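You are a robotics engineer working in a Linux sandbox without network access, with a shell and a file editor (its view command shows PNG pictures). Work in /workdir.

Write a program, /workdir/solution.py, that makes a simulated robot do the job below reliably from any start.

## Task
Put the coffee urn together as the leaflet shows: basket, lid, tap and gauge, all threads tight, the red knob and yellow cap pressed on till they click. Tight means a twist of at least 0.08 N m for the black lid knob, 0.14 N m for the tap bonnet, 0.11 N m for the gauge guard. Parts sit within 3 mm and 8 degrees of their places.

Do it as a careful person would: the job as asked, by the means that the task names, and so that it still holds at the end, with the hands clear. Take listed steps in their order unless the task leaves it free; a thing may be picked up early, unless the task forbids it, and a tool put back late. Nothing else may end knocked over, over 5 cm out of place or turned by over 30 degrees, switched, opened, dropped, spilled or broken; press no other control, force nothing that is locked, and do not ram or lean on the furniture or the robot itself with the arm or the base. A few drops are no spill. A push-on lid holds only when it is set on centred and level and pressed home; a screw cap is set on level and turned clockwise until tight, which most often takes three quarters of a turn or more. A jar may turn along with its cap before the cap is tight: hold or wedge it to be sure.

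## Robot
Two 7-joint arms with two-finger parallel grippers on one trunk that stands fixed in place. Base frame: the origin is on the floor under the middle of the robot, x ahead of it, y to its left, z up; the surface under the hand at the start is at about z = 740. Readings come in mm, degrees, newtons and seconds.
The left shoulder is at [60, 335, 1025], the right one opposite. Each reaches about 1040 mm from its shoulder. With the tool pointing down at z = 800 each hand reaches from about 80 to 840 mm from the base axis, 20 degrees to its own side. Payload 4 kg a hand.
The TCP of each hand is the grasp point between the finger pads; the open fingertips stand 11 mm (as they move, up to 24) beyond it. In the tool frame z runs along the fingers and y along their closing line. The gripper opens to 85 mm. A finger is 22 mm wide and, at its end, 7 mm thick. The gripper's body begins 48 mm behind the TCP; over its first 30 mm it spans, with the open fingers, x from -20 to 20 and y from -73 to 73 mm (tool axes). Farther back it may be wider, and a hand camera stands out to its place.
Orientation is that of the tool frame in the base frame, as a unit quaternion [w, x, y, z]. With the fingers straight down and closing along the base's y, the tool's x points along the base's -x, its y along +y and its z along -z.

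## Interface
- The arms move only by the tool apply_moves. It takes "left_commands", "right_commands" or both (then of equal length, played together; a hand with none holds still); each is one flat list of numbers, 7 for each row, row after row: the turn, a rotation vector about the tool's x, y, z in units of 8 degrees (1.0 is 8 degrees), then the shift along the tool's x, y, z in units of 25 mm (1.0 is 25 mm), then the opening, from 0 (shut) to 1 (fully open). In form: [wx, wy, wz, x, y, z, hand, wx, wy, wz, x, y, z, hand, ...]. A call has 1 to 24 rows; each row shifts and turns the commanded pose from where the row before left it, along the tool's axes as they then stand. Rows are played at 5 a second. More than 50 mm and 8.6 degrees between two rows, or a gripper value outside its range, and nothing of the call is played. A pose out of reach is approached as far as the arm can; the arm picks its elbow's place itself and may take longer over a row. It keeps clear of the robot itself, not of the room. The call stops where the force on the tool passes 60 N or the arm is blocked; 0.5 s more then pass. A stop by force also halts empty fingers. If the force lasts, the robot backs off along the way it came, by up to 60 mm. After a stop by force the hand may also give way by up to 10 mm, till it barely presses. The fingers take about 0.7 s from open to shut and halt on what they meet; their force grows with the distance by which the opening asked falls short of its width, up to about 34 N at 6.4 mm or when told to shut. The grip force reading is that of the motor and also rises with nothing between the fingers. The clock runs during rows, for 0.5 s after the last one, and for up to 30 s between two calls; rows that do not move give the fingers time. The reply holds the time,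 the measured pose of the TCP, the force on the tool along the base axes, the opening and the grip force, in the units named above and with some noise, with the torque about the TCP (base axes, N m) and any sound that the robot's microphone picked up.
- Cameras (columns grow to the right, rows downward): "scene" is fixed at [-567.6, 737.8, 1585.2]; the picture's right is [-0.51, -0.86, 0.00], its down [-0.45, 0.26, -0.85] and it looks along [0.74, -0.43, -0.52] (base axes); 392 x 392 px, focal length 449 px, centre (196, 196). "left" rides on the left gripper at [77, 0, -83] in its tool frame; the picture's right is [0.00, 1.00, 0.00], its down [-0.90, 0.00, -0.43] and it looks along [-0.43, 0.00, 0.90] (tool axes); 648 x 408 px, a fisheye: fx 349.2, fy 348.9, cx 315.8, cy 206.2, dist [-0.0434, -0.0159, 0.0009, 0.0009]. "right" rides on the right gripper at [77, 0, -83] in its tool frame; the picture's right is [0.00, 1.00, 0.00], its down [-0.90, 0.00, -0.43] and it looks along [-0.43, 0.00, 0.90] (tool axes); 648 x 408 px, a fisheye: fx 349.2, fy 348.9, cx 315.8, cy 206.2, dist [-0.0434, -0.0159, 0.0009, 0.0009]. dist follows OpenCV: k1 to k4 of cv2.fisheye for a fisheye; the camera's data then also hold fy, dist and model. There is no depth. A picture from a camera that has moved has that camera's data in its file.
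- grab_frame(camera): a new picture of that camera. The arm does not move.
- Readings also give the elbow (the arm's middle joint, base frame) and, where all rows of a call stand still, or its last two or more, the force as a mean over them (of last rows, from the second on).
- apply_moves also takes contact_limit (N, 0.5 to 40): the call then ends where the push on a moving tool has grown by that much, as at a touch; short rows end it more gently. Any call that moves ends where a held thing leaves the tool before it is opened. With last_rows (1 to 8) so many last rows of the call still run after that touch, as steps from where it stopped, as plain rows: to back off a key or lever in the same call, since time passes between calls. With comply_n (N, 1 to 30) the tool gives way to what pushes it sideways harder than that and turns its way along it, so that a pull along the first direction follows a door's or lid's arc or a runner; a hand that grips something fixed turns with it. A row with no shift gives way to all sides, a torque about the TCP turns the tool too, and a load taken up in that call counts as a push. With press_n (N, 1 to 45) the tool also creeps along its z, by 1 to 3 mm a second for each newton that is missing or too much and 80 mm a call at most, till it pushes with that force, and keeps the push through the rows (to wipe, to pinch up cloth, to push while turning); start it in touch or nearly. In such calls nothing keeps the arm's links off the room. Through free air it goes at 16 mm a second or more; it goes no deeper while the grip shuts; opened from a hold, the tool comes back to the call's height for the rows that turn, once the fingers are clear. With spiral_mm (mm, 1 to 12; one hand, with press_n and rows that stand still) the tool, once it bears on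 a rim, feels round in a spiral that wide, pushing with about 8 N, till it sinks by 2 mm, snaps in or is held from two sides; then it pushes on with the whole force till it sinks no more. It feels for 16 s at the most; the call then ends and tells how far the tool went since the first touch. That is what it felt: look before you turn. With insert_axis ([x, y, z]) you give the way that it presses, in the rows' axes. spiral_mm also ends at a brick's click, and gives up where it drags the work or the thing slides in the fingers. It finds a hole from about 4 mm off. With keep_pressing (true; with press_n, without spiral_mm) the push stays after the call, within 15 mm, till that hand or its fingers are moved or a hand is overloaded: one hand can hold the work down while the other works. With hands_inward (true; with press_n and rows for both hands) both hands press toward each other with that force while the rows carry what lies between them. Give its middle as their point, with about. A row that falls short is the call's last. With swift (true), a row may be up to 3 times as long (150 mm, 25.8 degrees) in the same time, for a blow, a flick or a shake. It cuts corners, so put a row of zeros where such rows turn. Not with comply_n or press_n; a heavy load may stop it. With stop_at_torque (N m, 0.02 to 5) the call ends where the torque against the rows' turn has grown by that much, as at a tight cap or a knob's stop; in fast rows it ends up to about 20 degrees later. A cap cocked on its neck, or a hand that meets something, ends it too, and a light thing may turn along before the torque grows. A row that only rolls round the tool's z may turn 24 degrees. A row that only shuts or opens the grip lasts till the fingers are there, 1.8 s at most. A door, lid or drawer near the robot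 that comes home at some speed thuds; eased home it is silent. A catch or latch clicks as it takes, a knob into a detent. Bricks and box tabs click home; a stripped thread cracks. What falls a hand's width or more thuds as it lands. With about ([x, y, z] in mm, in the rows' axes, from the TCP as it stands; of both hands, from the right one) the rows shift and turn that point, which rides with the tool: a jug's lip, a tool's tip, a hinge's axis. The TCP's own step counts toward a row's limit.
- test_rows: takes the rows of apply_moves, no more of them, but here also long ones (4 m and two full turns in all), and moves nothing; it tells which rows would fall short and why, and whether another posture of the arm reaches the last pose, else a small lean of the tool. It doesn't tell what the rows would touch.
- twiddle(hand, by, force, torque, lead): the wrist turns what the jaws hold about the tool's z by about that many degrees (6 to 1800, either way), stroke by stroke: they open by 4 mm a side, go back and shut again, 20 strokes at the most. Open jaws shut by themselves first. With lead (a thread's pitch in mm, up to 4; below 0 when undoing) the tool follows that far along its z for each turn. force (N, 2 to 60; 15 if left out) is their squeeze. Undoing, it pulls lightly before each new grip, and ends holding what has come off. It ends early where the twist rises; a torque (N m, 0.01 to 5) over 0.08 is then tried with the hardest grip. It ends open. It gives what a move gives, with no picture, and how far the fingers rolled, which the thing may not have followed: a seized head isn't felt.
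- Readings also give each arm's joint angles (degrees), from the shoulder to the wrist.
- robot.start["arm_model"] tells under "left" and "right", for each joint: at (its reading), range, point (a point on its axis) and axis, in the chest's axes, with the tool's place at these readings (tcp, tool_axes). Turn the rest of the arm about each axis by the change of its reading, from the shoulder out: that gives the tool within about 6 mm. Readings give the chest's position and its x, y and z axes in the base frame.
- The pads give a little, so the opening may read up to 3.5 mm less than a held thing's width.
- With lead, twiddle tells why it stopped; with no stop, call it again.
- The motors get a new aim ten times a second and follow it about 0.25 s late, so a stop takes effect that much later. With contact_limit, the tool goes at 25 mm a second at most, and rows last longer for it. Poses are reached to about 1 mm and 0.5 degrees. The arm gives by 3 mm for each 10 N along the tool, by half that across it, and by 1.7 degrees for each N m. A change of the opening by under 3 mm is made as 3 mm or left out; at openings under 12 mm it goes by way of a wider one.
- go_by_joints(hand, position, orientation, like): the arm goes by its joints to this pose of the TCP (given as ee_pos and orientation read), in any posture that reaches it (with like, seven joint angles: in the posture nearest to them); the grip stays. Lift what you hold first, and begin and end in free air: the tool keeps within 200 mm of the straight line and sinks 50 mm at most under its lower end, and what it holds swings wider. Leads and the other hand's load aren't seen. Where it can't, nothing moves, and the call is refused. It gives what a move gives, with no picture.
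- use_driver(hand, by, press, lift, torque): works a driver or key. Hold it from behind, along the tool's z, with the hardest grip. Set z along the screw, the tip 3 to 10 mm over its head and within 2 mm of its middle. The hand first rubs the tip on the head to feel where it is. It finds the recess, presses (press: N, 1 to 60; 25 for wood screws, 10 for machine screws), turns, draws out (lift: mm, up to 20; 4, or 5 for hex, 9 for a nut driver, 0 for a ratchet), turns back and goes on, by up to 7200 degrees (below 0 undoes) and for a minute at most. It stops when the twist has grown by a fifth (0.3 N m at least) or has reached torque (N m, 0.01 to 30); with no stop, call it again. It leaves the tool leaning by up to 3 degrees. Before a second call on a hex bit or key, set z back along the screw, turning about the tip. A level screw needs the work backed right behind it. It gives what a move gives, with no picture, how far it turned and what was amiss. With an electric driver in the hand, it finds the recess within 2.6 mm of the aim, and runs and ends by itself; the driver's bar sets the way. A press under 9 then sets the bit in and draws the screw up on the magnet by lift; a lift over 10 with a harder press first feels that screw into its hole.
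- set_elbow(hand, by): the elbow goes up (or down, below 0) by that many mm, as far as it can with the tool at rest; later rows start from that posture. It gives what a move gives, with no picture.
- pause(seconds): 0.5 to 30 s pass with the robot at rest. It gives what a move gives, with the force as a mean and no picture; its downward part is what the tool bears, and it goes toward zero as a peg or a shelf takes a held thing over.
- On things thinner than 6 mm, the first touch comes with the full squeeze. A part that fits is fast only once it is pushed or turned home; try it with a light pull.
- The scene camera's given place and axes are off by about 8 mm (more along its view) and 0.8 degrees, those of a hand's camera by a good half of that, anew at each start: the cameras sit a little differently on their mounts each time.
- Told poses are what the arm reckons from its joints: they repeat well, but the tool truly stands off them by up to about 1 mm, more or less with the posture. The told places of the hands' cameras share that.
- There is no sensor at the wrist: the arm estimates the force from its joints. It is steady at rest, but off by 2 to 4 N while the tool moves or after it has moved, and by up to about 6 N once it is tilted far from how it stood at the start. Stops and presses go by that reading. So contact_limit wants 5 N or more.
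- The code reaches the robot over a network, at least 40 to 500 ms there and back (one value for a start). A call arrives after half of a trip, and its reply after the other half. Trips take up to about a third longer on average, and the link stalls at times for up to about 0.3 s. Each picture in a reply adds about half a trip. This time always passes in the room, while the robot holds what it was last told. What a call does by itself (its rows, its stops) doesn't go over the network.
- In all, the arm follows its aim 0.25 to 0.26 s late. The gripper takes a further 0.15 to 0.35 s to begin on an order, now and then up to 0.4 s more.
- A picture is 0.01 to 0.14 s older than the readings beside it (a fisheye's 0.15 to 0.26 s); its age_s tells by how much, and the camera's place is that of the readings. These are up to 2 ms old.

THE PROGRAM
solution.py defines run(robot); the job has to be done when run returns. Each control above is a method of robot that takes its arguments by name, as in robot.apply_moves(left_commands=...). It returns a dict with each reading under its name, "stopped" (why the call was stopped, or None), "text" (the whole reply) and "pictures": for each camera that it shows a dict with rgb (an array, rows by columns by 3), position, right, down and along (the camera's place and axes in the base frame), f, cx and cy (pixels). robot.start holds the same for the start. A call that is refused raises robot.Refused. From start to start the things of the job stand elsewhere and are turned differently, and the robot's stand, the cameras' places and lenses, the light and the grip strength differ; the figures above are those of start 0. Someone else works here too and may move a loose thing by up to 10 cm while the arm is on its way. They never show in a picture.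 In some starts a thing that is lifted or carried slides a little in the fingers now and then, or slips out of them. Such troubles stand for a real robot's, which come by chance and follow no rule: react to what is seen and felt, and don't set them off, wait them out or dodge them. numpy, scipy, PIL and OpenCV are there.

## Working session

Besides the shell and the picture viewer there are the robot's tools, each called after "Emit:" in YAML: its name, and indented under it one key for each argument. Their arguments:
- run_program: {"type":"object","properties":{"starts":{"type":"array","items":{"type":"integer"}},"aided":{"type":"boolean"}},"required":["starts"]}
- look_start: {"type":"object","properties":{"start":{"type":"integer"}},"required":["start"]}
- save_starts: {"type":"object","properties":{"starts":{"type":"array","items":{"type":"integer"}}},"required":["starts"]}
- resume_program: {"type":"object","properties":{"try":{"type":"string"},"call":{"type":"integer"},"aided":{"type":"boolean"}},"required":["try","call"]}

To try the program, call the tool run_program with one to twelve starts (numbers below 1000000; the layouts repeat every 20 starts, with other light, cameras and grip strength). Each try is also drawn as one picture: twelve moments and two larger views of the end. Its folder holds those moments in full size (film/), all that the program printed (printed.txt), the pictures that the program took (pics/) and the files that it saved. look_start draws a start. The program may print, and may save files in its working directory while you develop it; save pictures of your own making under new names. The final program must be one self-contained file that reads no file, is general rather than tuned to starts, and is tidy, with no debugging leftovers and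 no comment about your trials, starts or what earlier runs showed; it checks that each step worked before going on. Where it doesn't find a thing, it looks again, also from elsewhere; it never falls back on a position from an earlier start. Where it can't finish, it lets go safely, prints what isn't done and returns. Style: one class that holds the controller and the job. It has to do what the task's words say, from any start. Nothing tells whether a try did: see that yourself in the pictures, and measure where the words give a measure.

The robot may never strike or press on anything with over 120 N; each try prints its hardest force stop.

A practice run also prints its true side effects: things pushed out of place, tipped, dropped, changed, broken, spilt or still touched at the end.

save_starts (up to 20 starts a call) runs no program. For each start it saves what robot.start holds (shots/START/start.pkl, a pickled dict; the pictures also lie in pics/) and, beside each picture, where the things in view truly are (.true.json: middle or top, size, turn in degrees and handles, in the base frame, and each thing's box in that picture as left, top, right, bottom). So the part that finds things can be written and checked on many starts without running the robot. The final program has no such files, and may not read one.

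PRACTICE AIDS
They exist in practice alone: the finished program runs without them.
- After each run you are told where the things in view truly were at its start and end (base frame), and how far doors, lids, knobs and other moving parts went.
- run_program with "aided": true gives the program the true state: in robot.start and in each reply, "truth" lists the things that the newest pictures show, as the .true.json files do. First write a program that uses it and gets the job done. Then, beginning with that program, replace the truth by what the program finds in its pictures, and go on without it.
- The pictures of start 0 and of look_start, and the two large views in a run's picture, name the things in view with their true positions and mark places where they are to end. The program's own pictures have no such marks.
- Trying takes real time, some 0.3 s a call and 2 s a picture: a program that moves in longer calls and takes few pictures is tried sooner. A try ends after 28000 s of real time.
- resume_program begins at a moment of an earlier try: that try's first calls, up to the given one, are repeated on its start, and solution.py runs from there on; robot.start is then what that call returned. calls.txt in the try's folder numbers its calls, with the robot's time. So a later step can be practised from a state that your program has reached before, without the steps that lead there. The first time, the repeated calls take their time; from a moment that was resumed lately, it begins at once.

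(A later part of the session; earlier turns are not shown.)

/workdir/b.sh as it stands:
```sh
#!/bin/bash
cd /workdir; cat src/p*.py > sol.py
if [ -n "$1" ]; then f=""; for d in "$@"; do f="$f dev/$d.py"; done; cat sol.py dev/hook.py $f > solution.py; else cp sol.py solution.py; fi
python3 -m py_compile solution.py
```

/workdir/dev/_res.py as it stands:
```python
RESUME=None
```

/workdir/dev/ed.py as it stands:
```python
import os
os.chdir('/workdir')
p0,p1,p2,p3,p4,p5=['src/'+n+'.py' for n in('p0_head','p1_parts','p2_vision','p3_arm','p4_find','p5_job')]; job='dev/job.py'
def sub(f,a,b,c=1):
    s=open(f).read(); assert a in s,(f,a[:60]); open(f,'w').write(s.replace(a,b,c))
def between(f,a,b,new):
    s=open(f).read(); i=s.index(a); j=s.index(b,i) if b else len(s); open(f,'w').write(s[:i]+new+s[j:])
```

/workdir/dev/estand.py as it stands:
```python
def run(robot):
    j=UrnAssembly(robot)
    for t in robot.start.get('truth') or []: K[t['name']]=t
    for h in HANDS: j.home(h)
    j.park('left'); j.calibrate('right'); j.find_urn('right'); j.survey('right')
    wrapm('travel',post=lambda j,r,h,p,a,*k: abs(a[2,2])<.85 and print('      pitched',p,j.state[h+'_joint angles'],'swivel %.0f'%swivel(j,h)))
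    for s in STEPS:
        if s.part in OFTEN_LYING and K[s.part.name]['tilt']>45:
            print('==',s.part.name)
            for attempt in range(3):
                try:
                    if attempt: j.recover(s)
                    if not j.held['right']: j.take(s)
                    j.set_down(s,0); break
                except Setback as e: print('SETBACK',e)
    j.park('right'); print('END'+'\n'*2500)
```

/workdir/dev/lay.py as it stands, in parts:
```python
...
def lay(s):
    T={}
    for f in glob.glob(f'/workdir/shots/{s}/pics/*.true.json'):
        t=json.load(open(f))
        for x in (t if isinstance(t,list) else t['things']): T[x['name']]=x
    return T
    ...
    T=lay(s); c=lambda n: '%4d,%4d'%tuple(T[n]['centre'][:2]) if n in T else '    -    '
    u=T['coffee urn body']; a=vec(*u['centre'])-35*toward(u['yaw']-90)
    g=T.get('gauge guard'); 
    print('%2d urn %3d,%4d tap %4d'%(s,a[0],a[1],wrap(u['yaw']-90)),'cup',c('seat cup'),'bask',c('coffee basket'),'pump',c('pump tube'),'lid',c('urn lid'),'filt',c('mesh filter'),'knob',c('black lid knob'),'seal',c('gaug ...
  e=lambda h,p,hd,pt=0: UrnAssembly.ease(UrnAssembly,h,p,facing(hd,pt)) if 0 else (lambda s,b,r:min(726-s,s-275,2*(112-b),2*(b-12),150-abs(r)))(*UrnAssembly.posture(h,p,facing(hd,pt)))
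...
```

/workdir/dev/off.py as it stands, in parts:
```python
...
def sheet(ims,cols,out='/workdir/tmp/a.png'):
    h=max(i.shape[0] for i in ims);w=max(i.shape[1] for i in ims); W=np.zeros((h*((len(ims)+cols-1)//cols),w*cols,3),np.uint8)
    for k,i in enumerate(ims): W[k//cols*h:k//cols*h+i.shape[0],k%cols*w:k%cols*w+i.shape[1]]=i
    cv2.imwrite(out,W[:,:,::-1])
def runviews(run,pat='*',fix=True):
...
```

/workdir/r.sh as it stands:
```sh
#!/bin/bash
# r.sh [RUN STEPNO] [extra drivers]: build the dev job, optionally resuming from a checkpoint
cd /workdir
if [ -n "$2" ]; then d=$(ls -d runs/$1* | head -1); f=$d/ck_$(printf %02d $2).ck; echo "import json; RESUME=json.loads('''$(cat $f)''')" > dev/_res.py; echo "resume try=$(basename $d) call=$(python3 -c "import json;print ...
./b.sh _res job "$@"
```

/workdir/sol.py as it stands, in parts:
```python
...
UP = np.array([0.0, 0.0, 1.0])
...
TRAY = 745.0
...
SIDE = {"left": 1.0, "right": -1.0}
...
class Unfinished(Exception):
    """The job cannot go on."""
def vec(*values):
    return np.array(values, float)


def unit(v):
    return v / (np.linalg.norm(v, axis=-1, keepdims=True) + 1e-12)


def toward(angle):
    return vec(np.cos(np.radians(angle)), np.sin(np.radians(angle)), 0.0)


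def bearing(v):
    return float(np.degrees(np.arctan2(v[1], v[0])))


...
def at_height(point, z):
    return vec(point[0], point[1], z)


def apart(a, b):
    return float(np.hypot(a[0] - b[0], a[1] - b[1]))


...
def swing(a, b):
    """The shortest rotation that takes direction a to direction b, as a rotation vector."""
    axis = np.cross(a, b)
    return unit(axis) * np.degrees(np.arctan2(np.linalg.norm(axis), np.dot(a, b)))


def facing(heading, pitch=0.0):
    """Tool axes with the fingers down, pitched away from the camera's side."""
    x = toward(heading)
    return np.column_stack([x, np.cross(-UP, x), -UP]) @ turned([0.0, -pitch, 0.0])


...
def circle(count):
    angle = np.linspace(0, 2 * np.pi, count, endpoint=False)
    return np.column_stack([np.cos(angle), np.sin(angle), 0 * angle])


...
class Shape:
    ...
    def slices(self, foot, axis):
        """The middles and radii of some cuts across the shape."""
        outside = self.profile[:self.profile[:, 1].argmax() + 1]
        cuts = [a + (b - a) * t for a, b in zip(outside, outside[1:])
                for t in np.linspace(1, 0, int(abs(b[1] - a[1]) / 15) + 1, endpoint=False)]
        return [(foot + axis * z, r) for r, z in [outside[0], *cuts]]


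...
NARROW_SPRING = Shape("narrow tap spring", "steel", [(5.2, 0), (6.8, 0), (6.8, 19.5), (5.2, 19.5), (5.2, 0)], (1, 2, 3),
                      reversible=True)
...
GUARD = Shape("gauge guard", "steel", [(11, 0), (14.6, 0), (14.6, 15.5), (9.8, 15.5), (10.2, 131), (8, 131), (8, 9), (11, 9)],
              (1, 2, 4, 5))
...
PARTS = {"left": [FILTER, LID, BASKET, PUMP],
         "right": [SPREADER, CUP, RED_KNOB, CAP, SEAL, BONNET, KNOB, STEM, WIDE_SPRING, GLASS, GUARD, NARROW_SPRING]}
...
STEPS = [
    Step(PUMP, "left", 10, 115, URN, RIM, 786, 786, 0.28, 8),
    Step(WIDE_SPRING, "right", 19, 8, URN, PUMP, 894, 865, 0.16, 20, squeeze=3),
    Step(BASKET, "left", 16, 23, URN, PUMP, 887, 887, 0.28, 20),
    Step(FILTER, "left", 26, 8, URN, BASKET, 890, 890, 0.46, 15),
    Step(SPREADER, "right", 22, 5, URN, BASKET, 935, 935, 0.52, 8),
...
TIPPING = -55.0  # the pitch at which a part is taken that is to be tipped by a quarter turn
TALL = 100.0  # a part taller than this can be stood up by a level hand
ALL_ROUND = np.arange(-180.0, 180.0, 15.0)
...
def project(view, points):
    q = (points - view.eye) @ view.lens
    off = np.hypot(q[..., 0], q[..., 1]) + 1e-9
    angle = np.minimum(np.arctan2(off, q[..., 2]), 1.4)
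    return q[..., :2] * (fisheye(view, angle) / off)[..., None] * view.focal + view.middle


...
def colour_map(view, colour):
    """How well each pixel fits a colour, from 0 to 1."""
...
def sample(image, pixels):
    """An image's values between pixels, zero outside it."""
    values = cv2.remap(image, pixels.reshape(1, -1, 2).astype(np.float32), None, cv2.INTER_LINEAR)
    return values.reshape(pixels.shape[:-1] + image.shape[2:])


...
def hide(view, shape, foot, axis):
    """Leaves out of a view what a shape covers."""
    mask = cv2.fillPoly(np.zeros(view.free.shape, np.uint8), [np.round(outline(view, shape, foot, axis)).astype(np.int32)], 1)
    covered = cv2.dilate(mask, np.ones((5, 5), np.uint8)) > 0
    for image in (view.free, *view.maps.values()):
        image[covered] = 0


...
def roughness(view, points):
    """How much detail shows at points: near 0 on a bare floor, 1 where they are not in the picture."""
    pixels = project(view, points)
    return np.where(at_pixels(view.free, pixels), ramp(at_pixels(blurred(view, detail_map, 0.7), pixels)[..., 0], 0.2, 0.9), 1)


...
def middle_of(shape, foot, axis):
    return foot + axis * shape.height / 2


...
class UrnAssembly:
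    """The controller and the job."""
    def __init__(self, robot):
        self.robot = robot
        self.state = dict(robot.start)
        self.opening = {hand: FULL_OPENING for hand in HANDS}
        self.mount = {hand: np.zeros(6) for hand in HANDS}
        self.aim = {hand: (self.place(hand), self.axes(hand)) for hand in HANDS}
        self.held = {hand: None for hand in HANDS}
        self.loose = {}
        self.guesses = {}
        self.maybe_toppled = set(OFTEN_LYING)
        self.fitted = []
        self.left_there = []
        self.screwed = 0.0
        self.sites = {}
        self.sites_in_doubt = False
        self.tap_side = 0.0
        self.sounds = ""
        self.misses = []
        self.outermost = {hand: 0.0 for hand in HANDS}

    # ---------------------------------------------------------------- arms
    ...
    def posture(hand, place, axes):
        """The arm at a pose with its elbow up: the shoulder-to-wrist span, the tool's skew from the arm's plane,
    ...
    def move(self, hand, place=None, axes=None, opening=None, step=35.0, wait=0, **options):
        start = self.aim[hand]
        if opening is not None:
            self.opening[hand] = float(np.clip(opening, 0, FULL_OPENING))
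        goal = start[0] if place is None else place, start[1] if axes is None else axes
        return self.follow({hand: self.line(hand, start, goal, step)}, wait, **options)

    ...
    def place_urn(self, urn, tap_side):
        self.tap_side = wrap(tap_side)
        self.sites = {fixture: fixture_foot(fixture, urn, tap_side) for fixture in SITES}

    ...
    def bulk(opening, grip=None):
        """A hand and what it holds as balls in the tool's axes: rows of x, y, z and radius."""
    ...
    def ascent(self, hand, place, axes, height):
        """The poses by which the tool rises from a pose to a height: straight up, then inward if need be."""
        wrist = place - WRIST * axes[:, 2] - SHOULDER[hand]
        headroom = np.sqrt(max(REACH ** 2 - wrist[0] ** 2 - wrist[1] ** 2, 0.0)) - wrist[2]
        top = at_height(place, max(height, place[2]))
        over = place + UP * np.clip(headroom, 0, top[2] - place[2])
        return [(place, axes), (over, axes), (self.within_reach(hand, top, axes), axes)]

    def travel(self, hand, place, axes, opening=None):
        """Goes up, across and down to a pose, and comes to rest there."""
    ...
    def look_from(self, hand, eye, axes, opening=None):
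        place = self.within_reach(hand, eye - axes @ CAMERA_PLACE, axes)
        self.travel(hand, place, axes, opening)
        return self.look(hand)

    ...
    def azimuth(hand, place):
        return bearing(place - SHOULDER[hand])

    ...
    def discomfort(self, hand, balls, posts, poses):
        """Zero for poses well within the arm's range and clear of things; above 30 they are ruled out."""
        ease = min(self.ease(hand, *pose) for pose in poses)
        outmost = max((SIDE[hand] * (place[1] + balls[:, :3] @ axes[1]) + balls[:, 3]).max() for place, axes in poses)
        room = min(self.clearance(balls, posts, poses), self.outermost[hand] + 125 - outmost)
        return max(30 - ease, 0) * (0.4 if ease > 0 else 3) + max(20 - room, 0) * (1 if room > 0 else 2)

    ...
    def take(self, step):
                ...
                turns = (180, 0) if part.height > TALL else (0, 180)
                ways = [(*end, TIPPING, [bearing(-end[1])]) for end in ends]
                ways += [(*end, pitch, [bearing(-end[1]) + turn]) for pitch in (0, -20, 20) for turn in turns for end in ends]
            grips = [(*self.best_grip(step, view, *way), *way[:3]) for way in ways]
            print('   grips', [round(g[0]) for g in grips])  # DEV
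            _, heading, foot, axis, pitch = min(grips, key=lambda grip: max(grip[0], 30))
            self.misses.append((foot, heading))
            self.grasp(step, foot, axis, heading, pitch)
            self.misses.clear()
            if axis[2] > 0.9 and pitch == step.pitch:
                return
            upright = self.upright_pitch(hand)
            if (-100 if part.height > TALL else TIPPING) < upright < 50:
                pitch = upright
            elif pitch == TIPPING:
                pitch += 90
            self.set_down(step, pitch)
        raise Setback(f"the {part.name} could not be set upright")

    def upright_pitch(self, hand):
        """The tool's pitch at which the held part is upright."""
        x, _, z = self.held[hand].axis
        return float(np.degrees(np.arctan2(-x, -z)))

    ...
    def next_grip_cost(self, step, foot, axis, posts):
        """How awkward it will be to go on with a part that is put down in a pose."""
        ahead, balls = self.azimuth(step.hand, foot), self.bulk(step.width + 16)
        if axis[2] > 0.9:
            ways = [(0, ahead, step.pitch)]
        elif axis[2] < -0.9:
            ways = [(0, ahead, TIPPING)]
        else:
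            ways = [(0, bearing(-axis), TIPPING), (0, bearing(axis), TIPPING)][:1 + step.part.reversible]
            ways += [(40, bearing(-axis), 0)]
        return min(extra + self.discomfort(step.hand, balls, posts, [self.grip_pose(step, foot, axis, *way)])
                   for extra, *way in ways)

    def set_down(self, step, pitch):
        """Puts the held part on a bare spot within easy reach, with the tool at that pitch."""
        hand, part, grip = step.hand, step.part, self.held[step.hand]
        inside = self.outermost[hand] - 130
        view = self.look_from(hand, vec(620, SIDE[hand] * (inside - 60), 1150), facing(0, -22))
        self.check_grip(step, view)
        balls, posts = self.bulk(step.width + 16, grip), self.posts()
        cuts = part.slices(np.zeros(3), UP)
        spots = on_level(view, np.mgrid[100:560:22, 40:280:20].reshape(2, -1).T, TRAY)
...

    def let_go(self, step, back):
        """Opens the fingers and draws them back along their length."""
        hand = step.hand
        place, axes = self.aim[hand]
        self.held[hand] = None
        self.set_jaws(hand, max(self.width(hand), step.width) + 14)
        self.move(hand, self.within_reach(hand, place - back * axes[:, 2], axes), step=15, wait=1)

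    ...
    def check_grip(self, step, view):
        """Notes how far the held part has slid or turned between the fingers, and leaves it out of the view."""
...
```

View /workdir/tmp/a.png

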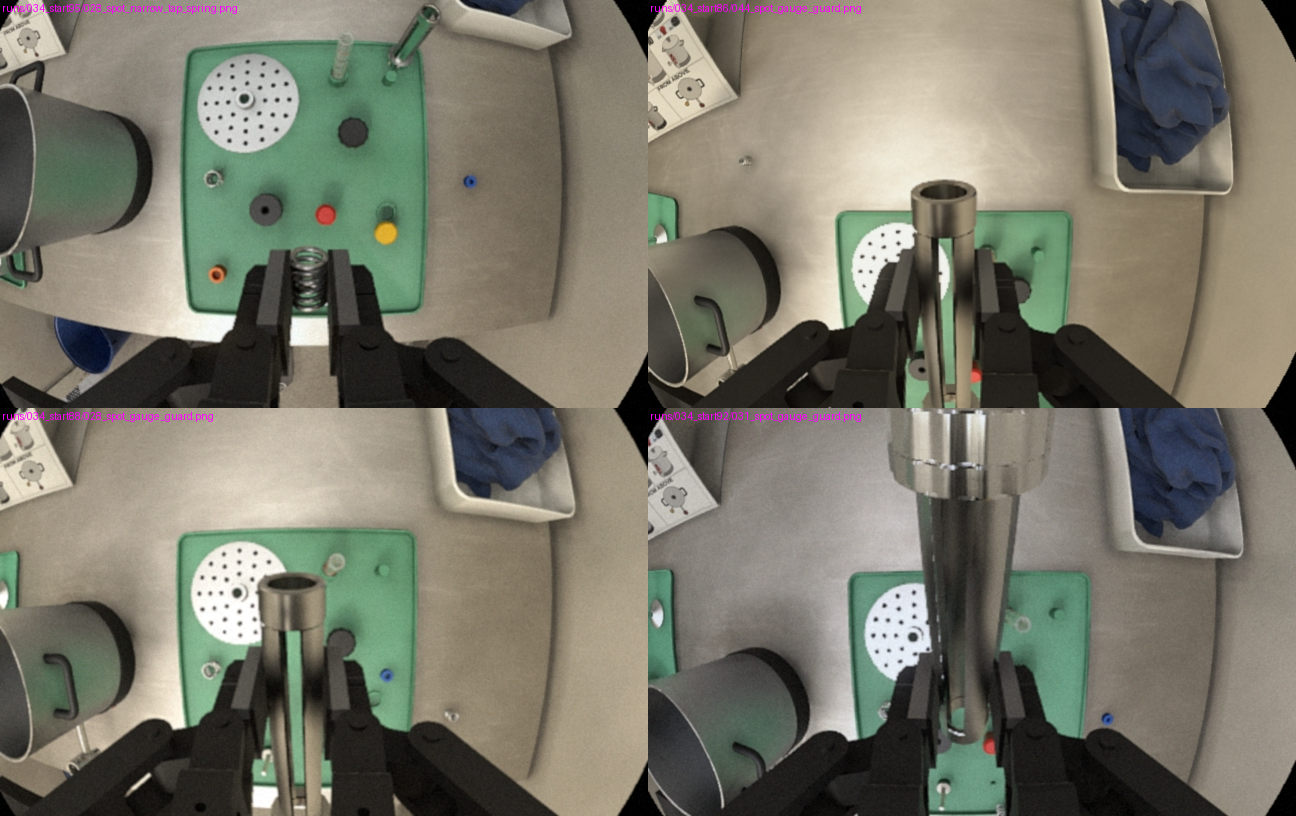

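```bash
cd /workdir && cat > tmp/e.py <<'EOF'
from ed import *
between(p5,'    def set_down(self, step, pitch):','    def let_go(self','''    def spots(self, step, view, pitch):
        """The ways of putting the held part down on bare floor with the tool at a pitch."""
        hand, part, grip = step.hand, step.part, self.held[step.hand]
        balls, posts = self.bulk(step.width + 16, grip), self.posts()
        cuts = part.slices(np.zeros(3), UP)
        ways = []
        for x in range(440, 820, 20):
            for y in np.arange(self.outermost[hand] - 130, 60, -25):
                spot = vec(x, SIDE[hand] * y, TRAY)
                if roughness(view, spot + 12 * circle(8)).mean() > 0.1:
                    continue
                for heading in self.azimuth(hand, spot) + ALL_ROUND[::2]:
                    axes = facing(heading, pitch)
                    axis = axes @ grip.axis
                    low = min(axis[2] * middle[2] - radius * np.hypot(*axis[:2]) for middle, radius in cuts)
                    foot = at_height(spot - axis * part.height / 2, TRAY - low)
                    place = foot - axes @ grip.foot
                    cost = self.discomfort(hand, balls, posts, [(place, axes), (place + 60 * UP, axes)])
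                    if cost > 40:
                        continue
                    footprint = np.concatenate([circle(14) * (radius + margin) + at_height(foot + axis * middle[2], TRAY)
                                                for middle, radius in cuts for margin in (-radius / 2, 4, 12, 20)])
                    cost += 400 * roughness(view, footprint).mean() + self.next_grip_cost(step, foot, axis, posts)
                    cost += 4 * (1 - sample(colour_map(view, "green"), project(view, footprint)).mean())
                    cost += 20 * sum(apart(foot, used) < 30 for used in self.spots_used)
                    ways.append(SimpleNamespace(cost=cost, foot=foot, axis=axis, place=place, axes=axes))
        return ways

    def set_down(self, step, *pitches):
        """Puts the held part on a bare spot within easy reach, with the tool at the first pitch that suits."""
        hand, part = step.hand, step.part
        ways = []
        for x, inward in ((640, 190), (700, 290), (560, 250)):
            view = self.look_from(hand, vec(x, SIDE[hand] * (self.outermost[hand] - inward), 1150), facing(0, -22))
            self.check_grip(step, view)
            ways += [(way.cost + 25 * rank, way) for rank, pitch in enumerate(pitches) for way in self.spots(step, view, pitch)]
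            if any(cost < 22 for cost, _ in ways):
                break
        if not ways:
            raise Unfinished(f"there is no room to put the {part.name} down")
        cost, way = min(ways, key=lambda entry: entry[0])
        print('   set down', cost, way.foot, way.axis, bearing(way.axes[:, 0]), swing(-UP, way.axes[:, 2]))  # DEV
        self.travel(hand, self.ascent(hand, way.place, way.axes, way.place[2] + 20 + part.height / 8)[1][0], way.axes)
        self.move(hand, way.place - 12 * UP, way.axes, step=2.5, contact_limit=6)
        self.let_go(step, 45)
        self.loose[part], self.guesses[part] = (way.foot, way.axis), [(way.foot, way.axis)]
        self.spots_used.append(way.foot)

''')
sub(p5,'''            upright = self.upright_pitch(hand)
            if (-100 if part.height > TALL else TIPPING) < upright < 50:
                pitch = upright
            elif pitch == TIPPING:
                pitch += 90
            self.set_down(step, pitch)
''','''            upright = self.upright_pitch(hand)
            if TIPPING < upright < 50:
                self.set_down(step, upright)
            elif part.height > TALL and -100 < upright < 0:
                self.set_down(step, upright, pitch)
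            else:
                self.set_down(step, pitch + 90 * (pitch == TIPPING))
''')
sub(p3,'''        self.misses = []
''','''        self.misses = []
        self.spots_used = []
''')
sub(p5,'''        self.misses.clear()
        for attempt in range(8):''','''        self.misses, self.spots_used = [], []
        for attempt in range(8):''')
EOF
PYTHONPATH=dev:$PYTHONPATH python3 tmp/e.py && ./b.sh && cat > tmp/t.py <<'EOF'
from off import *
from lay import lay
import time
BY={s.name:s for s in [*PARTS['right']]}
def fake(start,step,v):
    j=UrnAssembly.__new__(UrnAssembly)
    T=lay(start%20); j.held={'left':None,'right':None}; j.spots_used=[]; j.left_there=[]
    i=STEPS.index(step); j.fitted=STEPS[:i]; j.loose={}
    u=T['coffee urn body']; a=vec(*u['centre'])-35*toward(u['yaw']-90)
    j.place_urn(vec(497,np.clip(a[1],-60,110),740),-30)
    j.outermost={'right':max(-T[n]['centre'][1] for n in BY if n in T)}
    for s in STEPS[i+1:]:
        t=T.get(s.part.name)
        if t and t['tilt']<45: j.loose[s.part]=(at_height(t['centre'],t['foot_top_z'][0]),UP)
    return j
S={s.part:s for s in STEPS}
G=lambda part,foot,axis,w:SimpleNamespace(part=part,foot=vec(*foot),axis=unit(vec(*axis)),width=w)
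ims=[]
for start,pat,part,grip,pitches in [(86,'044*',GUARD,G(GUARD,(-94.4,0,10.2),(1,0,.03),20.9),None),(88,'028*',GUARD,G(GUARD,(-94.4,0,10.2),(1,0,.03),20.9),None),
   (95,'028*',NARROW_SPRING,G(NARROW_SPRING,(9.07,0,19.25),(-1,0,0),12.5),[0]),(86,'032*',NARROW_SPRING,G(NARROW_SPRING,(9.65,0,18.7),(-.94,0,.34),12.5),[20]),(92,'030*',GUARD,G(GUARD,(87,0,-18),(-.93,0,.37),19),[20])]:
    vs=runviews('034_start%d'%start,pat)
    if 'spot' not in vs[0].path: vs=runviews('034_start%d'%start,'*spot*')
    v=vs[0]; step=S[part]; j=fake(start,step,v); j.held['right']=grip
    hide(v,part,v.place+v.axes@grip.foot,v.axes@grip.axis)
    for p in pitches or [j.upright_pitch('right'),0]:
        t=time.time(); W=sorted(j.spots(step,v,p),key=lambda w:w.cost)
        print(start,part.name,'out',j.outermost,'pitch',round(p),len(W),'%.1fs'%(time.time()-t))
        for w in W[:4]: print('    ',round(w.cost,1),w.foot,w.axis,round(bearing(w.axes[:,1])+90),j.posture('right',w.place,w.axes).bend)
        im=v.rgb.copy()
        for w in W[::-1]:
            if w.cost<40: q=project(v,at_height(middle_of(part,w.foot,w.axis),745)); cv2.circle(im,(int(q[0]),int(q[1])),3,(0,0,255) if w.cost<12 else (255,255,0) if w.cost<22 else (255,0,0),-1)
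        ims.append(im)
sheet(ims[:1]+ims[2:3]+ims[4:],2)
EOF
PYTHONPATH=dev:$PYTHONPATH python3 tmp/t.py
```

```text
86 gauge guard out {'right': 534.0} pitch -92 56 2.2s
     12.6 [ 720. -204.  745.] [-0. -0.  1.] 11 -101.69291328610053
     12.8 [ 720. -179.  745.] [-0. -0.  1.] 13 -100.66305827164065
     13.2 [ 720. -229.  745.] [-0. -0.  1.] 9 -102.5559782824217
     13.3 [ 740. -329.  745.] [-0. -0.  1.] 1 -100.30802563069173
86 gauge guard out {'right': 534.0} pitch 0 722 3.3s
     44.0 [ 625.58 -140.14  760.06] [ 0.22 -0.97 -0.03] -77 53.21285459545539
     44.0 [ 667.48 -338.96  760.06] [-0.11 -0.99 -0.03] 263 54.693234499397676
     44.0 [ 652.52 -469.04  760.06] [ 0.11  0.99 -0.03] 83 54.69323449939765
     44.0 [ 655.21 -444.3   760.06] [ 0.07  1.   -0.03] 86 54.31795352649004
88 gauge guard out {'right': 541.0} pitch -92 50 1.6s
     13.3 [ 740. -336.  745.] [-0.  0.  1.] 0 -100.31298281204583
     13.4 [ 740. -311.  745.] [-0. -0.  1.] 2 -100.23159086444238
     13.4 [ 740. -361.  745.] [-0.  0.  1.] -2 -100.21744604611425
     13.7 [ 740. -286.  745.] [-0. -0.  1.] 4 -99.97392592904056
88 gauge guard out {'right': 541.0} pitch 0 417 2.1s
     44.0 [ 706.46 -120.88  760.06] [-0.4   0.91 -0.03] 114 68.73597295150456
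     44.0 [678.37 -49.21 760.06] [ 0.33 -0.94 -0.03] -71 68.78829162689618
     44.0 [703.31 -97.69 760.06] [ 0.25 -0.97 -0.03] -75 69.87104695739652
     44.0 [ 736.69 -224.31  760.06] [-0.25  0.97 -0.03] 105 69.87104695739652
95 narrow tap spring out {'right': 494.0} pitch 0 224 0.8s
     35.4 [ 629.74 -313.63  751.8 ] [-1.   -0.04  0.  ] 2 48.1867868240601
     40.0 [ 624.43 -372.68  751.8 ] [-0.45  0.89  0.  ] -63 48.18923583795462
     40.3 [ 586.98 -195.81  751.8 ] [-0.72  0.7   0.  ] -44 45.291365236840896
     40.6 [ 628.18 -369.31  751.8 ] [-0.84  0.54  0.  ] -33 48.22488897593008
86 narrow tap spring out {'right': 534.0} pitch 20 662 2.0s
     9.7 [ 649.7  -278.06  751.8 ] [-1.  -0.1  0. ] 6 91.51188940204653
     10.4 [ 649.66 -252.65  751.8 ] [-0.99 -0.14  0.  ] 8 92.35341474930175
     11.5 [ 649.59 -227.25  751.8 ] [-0.98 -0.18  0.  ] 10 93.55063828071793
     12.9 [ 649.51 -201.85  751.8 ] [-0.98 -0.22  0.  ] 13 95.16540836767729
92 gauge guard out {'right': 473.0} pitch 20 148 1.2s
     44.1 [676.84 -31.76 760.05] [ 0.35 -0.93 -0.03] 111 73.41541018470552
     50.0 [678.98 -56.   760.05] [ 0.32 -0.95 -0.03] 109 71.476795741235
     51.6 [ 721.02 -180.    760.05] [-0.32  0.95 -0.03] -71 71.47679574123498
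     52.0 [699.55 -55.8  760.05] [ 0.31 -0.95 -0.03] 108 76.10668335630298
```

View /workdir/tmp/a.png

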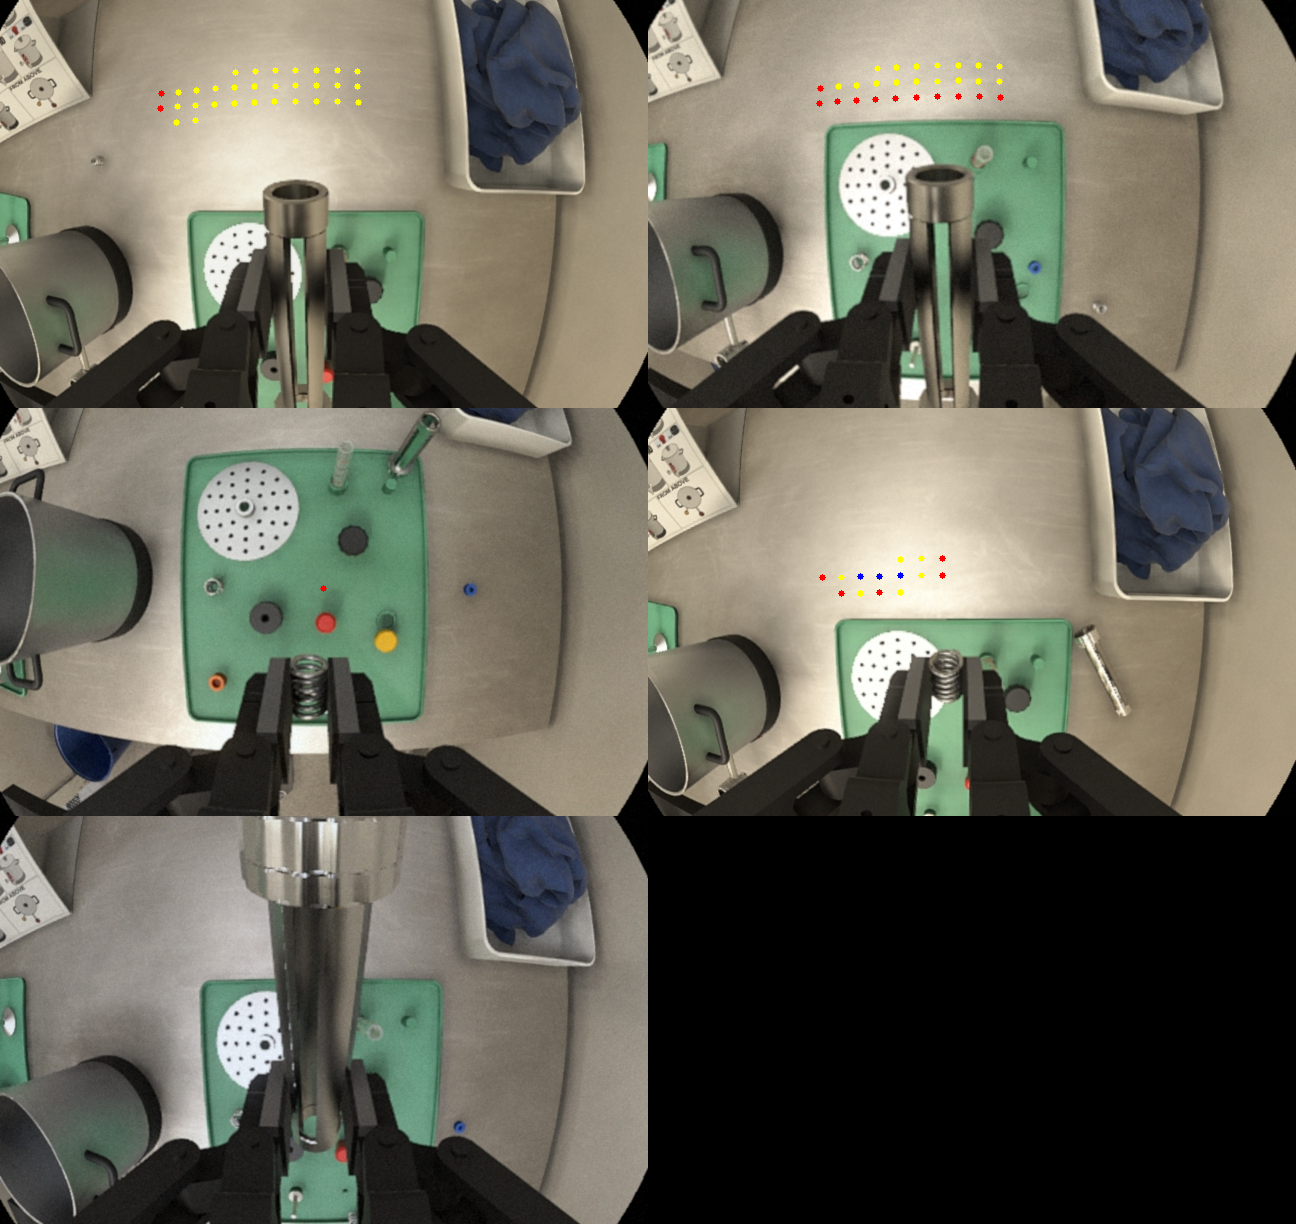

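```bash
cd /workdir && cat > tmp/e.py <<'EOF'
from ed import *
sub(p5,'''            ways += [(40, bearing(-axis), 0)]
''','''            ways += [(40, bearing(-axis), 0), (5 if step.part.height > TALL else 40, bearing(axis), 0)]
''')
sub(p5,"((640, 190), (700, 290), (560, 250))","((640, 190), (700, 330), (560, 260))")
sub('dev/estand.py',"    for s in STEPS:\n","""    _b=UrnAssembly.bulk
    def bulk(*a):
        b=_b(*a); b[b[:,3]==85,3]=55; return b
    UrnAssembly.bulk=staticmethod(bulk)
    for s in STEPS:
""")
sub('dev/estand.py',"j.set_down(s,0); break","print('TAKEN');j.set_down(s,0); break")
sub('dev/estand.py',"except Setback as e","except (Setback,Unfinished) as e")
EOF
PYTHONPATH=dev:$PYTHONPATH python3 tmp/e.py && ./r.sh; ./b.sh _res job estand
```

```text
(no output)
```

Emit:
run_program:
  starts: [86,88,92,95,87,89]
  aided: true

```text
start 86: the program crashed; ended at 339 s after 155 calls; force stops 0; side effects: cu guard is still touched; picture: runs/035_start86/film.png
truly, at the start (base frame, mm): coffee urn body middle [455.0, -24.0, 847.0], turned -90.0 degrees; pump tube middle [541.0, 173.0, 827.0], turned -97.0 degrees; wide basket spring middle [425.0, -241.0, 756.0], turned -90.0 degrees; coffee basket middle [365.0, 221.0, 769.0], turned -97.0 degrees; mesh filter middle [379.0, 364.0, 756.0], turned -97.0 degrees; water spreader middle [515.0, -276.0, 753.0], turned -90.0 degrees; urn lid middle [537.0, 318.0, 766.0], turned -97.0 degrees; seat cup middle [315.0, -241.0, 754.0], turned -90.0 degrees; tap stem middle [315.0, -306.0, 776.0], turned -90.0 degrees; narrow tap spring middle [237.0, -474.0, 746.0], turned -89.0 degrees; gauge seal middle [402.0, -517.0, 744.0], turned 31.0 degrees; gauge tube middle [540.0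, -381.0, 807.0], turned -90.0 degrees; black lid knob middle [498.0, -416.0, 759.0], turned -17.0 degrees; tap bonnet middle [390.0, -301.0, 756.0], turned -90.0 degrees; red tap knob middle [385.0, -366.0, 760.0], turned -90.0 degrees; gauge guard middle [520.0, -535.0, 753.0], turned -148.0 degrees
truly, at the end (base frame, mm): coffee urn body middle [455.0, -24.0, 847.0], turned -90.0 degrees; pump tube middle [541.0, 173.0, 827.0], turned -97.0 degrees; wide basket spring middle [425.0, -241.0, 756.0], turned -90.0 degrees; coffee basket middle [365.0, 221.0, 769.0], turned -97.0 degrees; mesh filter middle [379.0, 364.0, 756.0], turned -97.0 degrees; water spreader middle [515.0, -276.0, 753.0], turned -90.0 degrees; urn lid middle [537.0, 318.0, 766.0], turned -97.0 degrees; seat cup middle [315.0, -241.0, 754.0], turned -90.0 degrees; tap stem middle [315.0, -306.0, 776.0], turned -90.0 degrees; narrow tap spring middle [620.0, -179.0, 750.0], turned 32.0 degrees; gauge seal middle [402.0, -517.0, 744.0], turned 31.0 degrees; gauge tube middle [540.0, -381.0, 807.0], turned -90.0 degrees; black lid knob middle [498.0, -416.0, 759.0], turned -17.0 degrees; tap bonnet middle [390.0, -301.0, 756.0], turned -90.0 degrees; red tap knob middle [385.0, -366.0, 760.0], turned -90.0 degrees; gauge guard middle [714.0, -290.0, 949.0], turned -177.0 degrees
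2.7, -23.0] swivel -23
   confirm [0.71]
   found 0.73 [ 760.97 -277.52  805.5 ] [0. 0. 1.] true [761.0, -279.0, 805.0] tilt 0 z[740.0, 871.0]
   grips [113, 0, 0, 1]
   hover gauge guard [ 762.4  -278.31  740.  ] 0.564569006350521 [ 1.43 -0.79  0.  ] 0.0 -15
   down [-0.34 -0.89 -0.5 ] t=324.2 r [ 756.9 -279.2  877.6] hd -0.1 lean [  0.1  -14.93] F [ 0.4  2.2 -0.2] Tz 0.13 w 37.6 0.0  
   shut t=326.8 r [ 756.8 -279.2  877.8] hd -0.1 lean [  0.1  -14.93] F [ 0.5  1.8 -0.1] Tz 0.15 w 20.9 31.4  
   lifted t=328.2 r [ 757.3 -278.8  902.6] hd -0.1 lean [  0.1  -14.93] F [ 0.8  0.  -1.8] Tz 0.09 w 20.9 32.2  
   held [-30.14  -0.   134.37] 20.9
      STOP stopped in row 8 (right hand): the arm was blocked; the commanded pose is now the measured one 330.5 w 85.1 20.9
SETBACK the right arm was stopped on its way (stopped in row 8 (right hand): the arm was blocked; the commanded pose is now the measured one)
TAKEN
      STOP stopped in row 3 (right hand): the arm was blocked; the commanded pose is now the measured one 334.0 w 85.1 20.9
SETBACK the right arm was stopped on its way (stopped in row 3 (right hand): the arm was blocked; the commanded pose is now the measured one)
TAKEN
      STOP stopped in row 3 (right hand): the arm was blocked (forearm on something outside); the commanded pose is now the measured one 337.4 w 85.1 20.9
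SETBACK the right arm was stopped on its way (stopped in row 3 (right hand): the arm was blocked (forearm on something outside); the commanded pose is now the measured one)
      STOP stopped in row 3 (right hand): the arm was blocked; the commanded pose is now the measured one 338.9 w 85.1 20.9
Traceback (most recent call last):
  File "solution.py", line 1788, in run
    j.park('right'); print('END'+'\n'*2500)
    ~~~~~~^^^^^^^^^
  File "solution.py", line 918, in park
    self.travel(hand, vec(400, 400 * SIDE[hand], 1080), facing(0))
    ~~~~~~~~~~~^^^^^^^^^^^^^^^^^^^^^^^^^^^^^^^^^^^^^^^^^^^^^^^^^^^
  File "solution.py", line 1723, in g
    r=f(self,*a,**k)
  File "solution.py", line 912, in travel
    raise Setback(f"the {hand} arm was stopped on its way ({stop})")
<run_path>.Setback: the right arm was stopped on its way (stopped in row 3 (right hand): the arm was blocked; the commanded pose is now the measured one)

start 88: the program ran to its end; ended at 1103 s after 485 calls; force stops 0; side effects: none; picture: runs/035_start88/film.png
truly, at the start (base frame, mm): coffee urn body middle [497.0, -50.0, 847.0], turned -87.0 degrees; pump tube middle [625.0, 183.0, 827.0], turned -92.0 degrees; wide basket spring middle [525.0, -241.0, 756.0], turned -90.0 degrees; coffee basket middle [446.0, 216.0, 769.0], turned -92.0 degrees; mesh filter middle [448.0, 360.0, 756.0], turned -92.0 degrees; water spreader middle [615.0, -276.0, 753.0], turned -90.0 degrees; urn lid middle [609.0, 327.0, 766.0], turned -92.0 degrees; seat cup middle [415.0, -241.0, 754.0], turned -90.0 degrees; tap stem middle [415.0, -306.0, 776.0], turned -90.0 degrees; narrow tap spring middle [458.0, -541.0, 750.0], turned 39.0 degrees; gauge seal middle [516.0, -450.0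, 749.0], turned -23.0 degrees; gauge tube middle [640.0, -381.0, 807.0], turned -90.0 degrees; black lid knob middle [559.0, -393.0, 759.0], turned -172.0 degrees; tap bonnet middle [490.0, -301.0, 756.0], turned -90.0 degrees; red tap knob middle [485.0, -366.0, 760.0], turned -90.0 degrees; gauge guard middle [632.0, -533.0, 753.0], turned -3.0 degrees
truly, at the end (base frame, mm): coffee urn body middle [497.0, -50.0, 847.0], turned -87.0 degrees; pump tube middle [625.0, 183.0, 827.0], turned -92.0 degrees; wide basket spring middle [525.0, -241.0, 756.0], turned -90.0 degrees; coffee basket middle [446.0, 216.0, 769.0], turned -92.0 degrees; mesh filter middle [448.0, 360.0, 756.0], turned -92.0 degrees; water spreader middle [615.0, -276.0, 753.0], turned -90.0 degrees; urn lid middle [609.0, 327.0, 766.0], turned -92.0 degrees; seat cup middle [415.0, -241.0, 754.0], turned -90.0 degrees; tap stem middle [415.0, -306.0, 776.0], turned -90.0 degrees; narrow tap spring middle [458.0, -541.0, 750.0], turned 39.0 degrees; gauge seal middle [516.0, -450.0, 749.0], turned -23.0 degrees; gauge tube middle [640.0, -381.0, 807.0], turned -90.0 degrees; black lid knob middle [559.0, -393.0, 759.0], turned -172.0 degrees; tap bonnet middle [490.0, -301.0, 756.0], turned -90.0 degrees; red tap knob middle [485.0, -366.0, 760.0], turned -90.0 degrees; gauge guard middle [719.0, -340.0, 752.0], turned 174.0 degrees

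start 92: the program ran to its end; ended at 404 s after 187 calls; force stops 0; side effects: none; picture: runs/035_start92/film.png
truly, at the start (base frame, mm): coffee urn body middle [433.0, 5.0, 847.0], turned -99.0 degrees; pump tube middle [594.0, 244.0, 827.0], turned -92.0 degrees; wide basket spring middle [475.0, -191.0, 756.0], turned -90.0 degrees; coffee basket middle [415.0, 276.0, 769.0], turned -92.0 degrees; mesh filter middle [416.0, 420.0, 756.0], turned -92.0 degrees; water spreader middle [565.0, -226.0, 753.0], turned -90.0 degrees; urn lid middle [586.0, 376.0, 766.0], turned 86.0 degrees; seat cup middle [365.0, -191.0, 754.0], turned -90.0 degrees; tap stem middle [365.0, -256.0, 776.0], turned -90.0 degrees; narrow tap spring middle [321.0, -333.0, 755.0], turned -149.0 degrees; gauge seal middle [450.0, -472.0, 744.0], turned -21.0 degrees; gauge tube middle [590.0, -331.0, 807.0], turned -90.0 degrees; black lid knob middle [515.0, -346.0, 759.0], turned -10.0 degrees; tap bonnet middle [440.0, -251.0, 756.0], turned -90.0 degrees; red tap knob middle [435.0, -316.0, 760.0], turned -90.0 degrees; gauge guard middle [537.0, -386.0, 758.0], turned 30.0 degrees
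truly, at the end (base frame, mm): coffee urn body middle [433.0, 5.0, 847.0], turned -99.0 degrees; pump tube middle [594.0, 244.0, 827.0], turned -92.0 degrees; wide basket spring middle [470.0, -193.0, 756.0], turned -89.0 degrees; coffee basket middle [415.0, 276.0, 769.0], turned -92.0 degrees; mesh filter middle [416.0, 420.0, 756.0], turned -92.0 degrees; water spreader middle [560.0, -227.0, 753.0], turned -89.0 degrees; urn lid middle [586.0, 376.0, 766.0], turned 86.0 degrees; seat cup middle [360.0, -194.0, 754.0], turned -89.0 degrees; tap stem middle [361.0, -259.0, 776.0], turned -88.0 degrees; narrow tap spring middle [317.0, -336.0, 755.0], turned -149.0 degrees; gauge seal middle [450.0, -472.0, 744.0], turned -21.0 degrees; gauge tube middle [586.0, -332.0, 807.0], turned -89.0 degrees; black lid knob middle [511.0, -348.0, 759.0], turned -10.0 degrees; tap bonnet middle [435.0, -253.0, 756.0], turned -89.0 degrees; red tap knob middle [431.0, -318.0, 760.0], turned -89.0 degrees; gauge guard middle [598.0, -92.0, 805.0], turned 112.0 degrees

start 95: the program ran to its end; ended at 214 s after 117 calls; force stops 0; side effects: none; picture: runs/035_start95/film.png
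truly, at the start (base frame, mm): coffee urn body middle [639.0, 9.0, 847.0], turned -179.0 degrees; pump tube middle [713.0, 210.0, 827.0], turned -95.0 degrees; wide basket spring middle [625.0, -191.0, 756.0], turned -90.0 degrees; coffee basket middle [536.0, 252.0, 769.0], turned -95.0 degrees; mesh filter middle [545.0, 395.0, 756.0], turned -95.0 degrees; water spreader middle [715.0, -226.0, 753.0], turned -90.0 degrees; urn lid middle [705.0, 354.0, 766.0], turned -95.0 degrees; seat cup middle [515.0, -191.0, 754.0], turned -90.0 degrees; tap stem middle [515.0, -256.0, 776.0], turned -90.0 degrees; narrow tap spring middle [557.0, -459.0, 746.0], turned -179.0 degrees; gauge seal middle [622.0, -494.0, 744.0], turned 73.0 degrees; gauge tube middle [740.0, -331.0, 807.0], turned -90.0 degrees; black lid knob middle [673.0, -346.0, 759.0], turned 23.0 degrees; tap bonnet middle [590.0, -251.0, 756.0], turned -90.0 degrees; red tap knob middle [585.0, -316.0, 760.0], turned -90.0 degrees; gauge guard middle [770.0, -406.0, 810.0], turned -157.0 degrees
truly, at the end (base frame, mm): coffee urn body middle [639.0, 9.0, 847.0], turned -179.0 degrees; pump tube middle [713.0, 210.0, 827.0], turned -95.0 degrees; wide basket spring middle [625.0, -189.0, 756.0], turned -90.0 degrees; coffee basket middle [536.0, 252.0, 769.0], turned -95.0 degrees; mesh filter middle [545.0, 395.0, 756.0], turned -95.0 degrees; water spreader middle [715.0, -225.0, 753.0], turned -90.0 degrees; urn lid middle [705.0, 354.0, 766.0], turned -95.0 degrees; seat cup middle [515.0, -189.0, 754.0], turned -90.0 degrees; tap stem middle [515.0, -254.0, 776.0], turned -90.0 degrees; narrow tap spring middle [622.0, -363.0, 755.0], turned 111.0 degrees; gauge seal middle [622.0, -494.0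, 744.0], turned 73.0 degrees; gauge tube middle [740.0, -330.0, 807.0], turned -90.0 degrees; black lid knob middle [673.0, -344.0, 759.0], turned 22.0 degrees; tap bonnet middle [590.0, -249.0, 756.0], turned -90.0 degrees; red tap knob middle [550.0, -155.0, 758.0], turned 29.0 degrees; gauge guard middle [770.0, -405.0, 810.0], turned -157.0 degrees

start 87: the program ran to its end; ended at 229 s after 118 calls; force stops 0; side effects: cu guard is still touched; picture: runs/035_start87/film.png
truly, at the start (base frame, mm): coffee urn body middle [535.0, 62.0, 847.0], turned 113.0 degrees; pump tube middle [565.0, 276.0, 827.0], turned -90.0 degrees; wide basket spring middle [475.0, -141.0, 756.0], turned -90.0 degrees; coffee basket middle [385.0, 301.0, 769.0], turned -90.0 degrees; mesh filter middle [380.0, 445.0, 756.0], turned -90.0 degrees; water spreader middle [565.0, -176.0, 753.0], turned -90.0 degrees; urn lid middle [543.0, 419.0, 766.0], turned -90.0 degrees; seat cup middle [365.0, -141.0, 754.0], turned -90.0 degrees; tap stem middle [365.0, -206.0, 776.0], turned -90.0 degrees; narrow tap spring middle [386.0, -294.0, 755.0], turned -136.0 degrees; gauge seal middle [344.0, -427.0, 744.0], turned -126.0 degrees; gauge tube middle [590.0, -281.0, 807.0], turned -90.0 degrees; black lid knob middle [608.0, -413.0, 754.0], turned -119.0 degrees; tap bonnet middle [440.0, -201.0, 756.0], turned -90.0 degrees; red tap knob middle [435.0, -266.0, 760.0], turned -90.0 degrees; gauge guard middle [534.0, -348.0, 758.0], turned 164.0 degrees
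truly, at the end (base frame, mm): coffee urn body middle [535.0, 62.0, 847.0], turned 113.0 degrees; pump tube middle [565.0, 276.0, 827.0], turned -90.0 degrees; wide basket spring middle [475.0, -141.0, 756.0], turned -90.0 degrees; coffee basket middle [385.0, 301.0, 769.0], turned -90.0 degrees; mesh filter middle [380.0, 445.0, 756.0], turned -90.0 degrees; water spreader middle [565.0, -176.0, 753.0], turned -90.0 degrees; urn lid middle [543.0, 419.0, 766.0], turned -90.0 degrees; seat cup middle [365.0, -141.0, 754.0], turned -90.0 degrees; tap stem middle [365.0, -206.0, 776.0], turned -90.0 degrees; narrow tap spring middle [386.0, -294.0, 755.0], turned -136.0 degrees; gauge seal middle [344.0, -427.0, 744.0], turned -126.0 degrees; gauge tube middle [590.0, -281.0, 807.0], turned -90.0 degrees; black lid knob middle [608.0, -413.0, 754.0], turned -119.0 degrees; tap bonnet middle [440.0, -201.0, 756.0], turned -90.0 degrees; red tap knob middle [435.0, -266.0, 760.0], turned -90.0 degrees; gauge guard middle [398.0, -400.0, 1007.0], turned -113.0 degrees

start 89: the program ran to its end; ended at 588 s after 257 calls; force stops 1, the hardest at 65 N; side effects: none; picture: runs/035_start89/film.png
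truly, at the start (base frame, mm): coffee urn body middle [475.0, -41.0, 847.0], turned -77.0 degrees; pump tube middle [617.0, 181.0, 827.0], turned -89.0 degrees; wide basket spring middle [525.0, -241.0, 756.0], turned -90.0 degrees; coffee basket middle [436.0, 204.0, 769.0], turned -89.0 degrees; mesh filter middle [429.0, 348.0, 756.0], turned -89.0 degrees; water spreader middle [615.0, -276.0, 753.0], turned -90.0 degrees; urn lid middle [592.0, 324.0, 766.0], turned -89.0 degrees; seat cup middle [415.0, -241.0, 754.0], turned -90.0 degrees; tap stem middle [415.0, -306.0, 776.0], turned -90.0 degrees; narrow tap spring middle [391.0, -517.0, 750.0], turned -1.0 degrees; gauge seal middle [398.0, -388.0, 749.0], turned -61.0 degrees; gauge tube middle [640.0, -381.0, 807.0], turned -90.0 degrees; black lid knob middle [676.0, -532.0, 754.0], turned -26.0 degrees; tap bonnet middle [490.0, -301.0, 756.0], turned -90.0 degrees; red tap knob middle [485.0, -366.0, 760.0], turned -90.0 degrees; gauge guard middle [615.0, -418.0, 760.0], turned 46.0 degrees
truly, at the end (base frame, mm): coffee urn body middle [475.0, -41.0, 847.0], turned -77.0 degrees; pump tube middle [617.0, 181.0, 827.0], turned -89.0 degrees; wide basket spring middle [525.0, -241.0, 756.0], turned -90.0 degrees; coffee basket middle [436.0, 204.0, 769.0], turned -89.0 degrees; mesh filter middle [429.0, 348.0, 756.0], turned -89.0 degrees; water spreader middle [615.0, -276.0, 753.0], turned -90.0 degrees; urn lid middle [592.0, 324.0, 766.0], turned -89.0 degrees; seat cup middle [415.0, -241.0, 754.0], turned -90.0 degrees; tap stem middle [415.0, -306.0, 776.0], turned -90.0 degrees; narrow tap spring middle [391.0, -517.0, 750.0], turned -1.0 degrees; gauge seal middle [398.0, -388.0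, 749.0], turned -61.0 degrees; gauge tube middle [640.0, -381.0, 807.0], turned -90.0 degrees; black lid knob middle [676.0, -532.0, 754.0], turned -26.0 degrees; tap bonnet middle [490.0, -301.0, 756.0], turned -90.0 degrees; red tap knob middle [485.0, -366.0, 760.0], turned -90.0 degrees; gauge guard middle [615.0, -418.0, 760.0], turned 17.0 degrees
```

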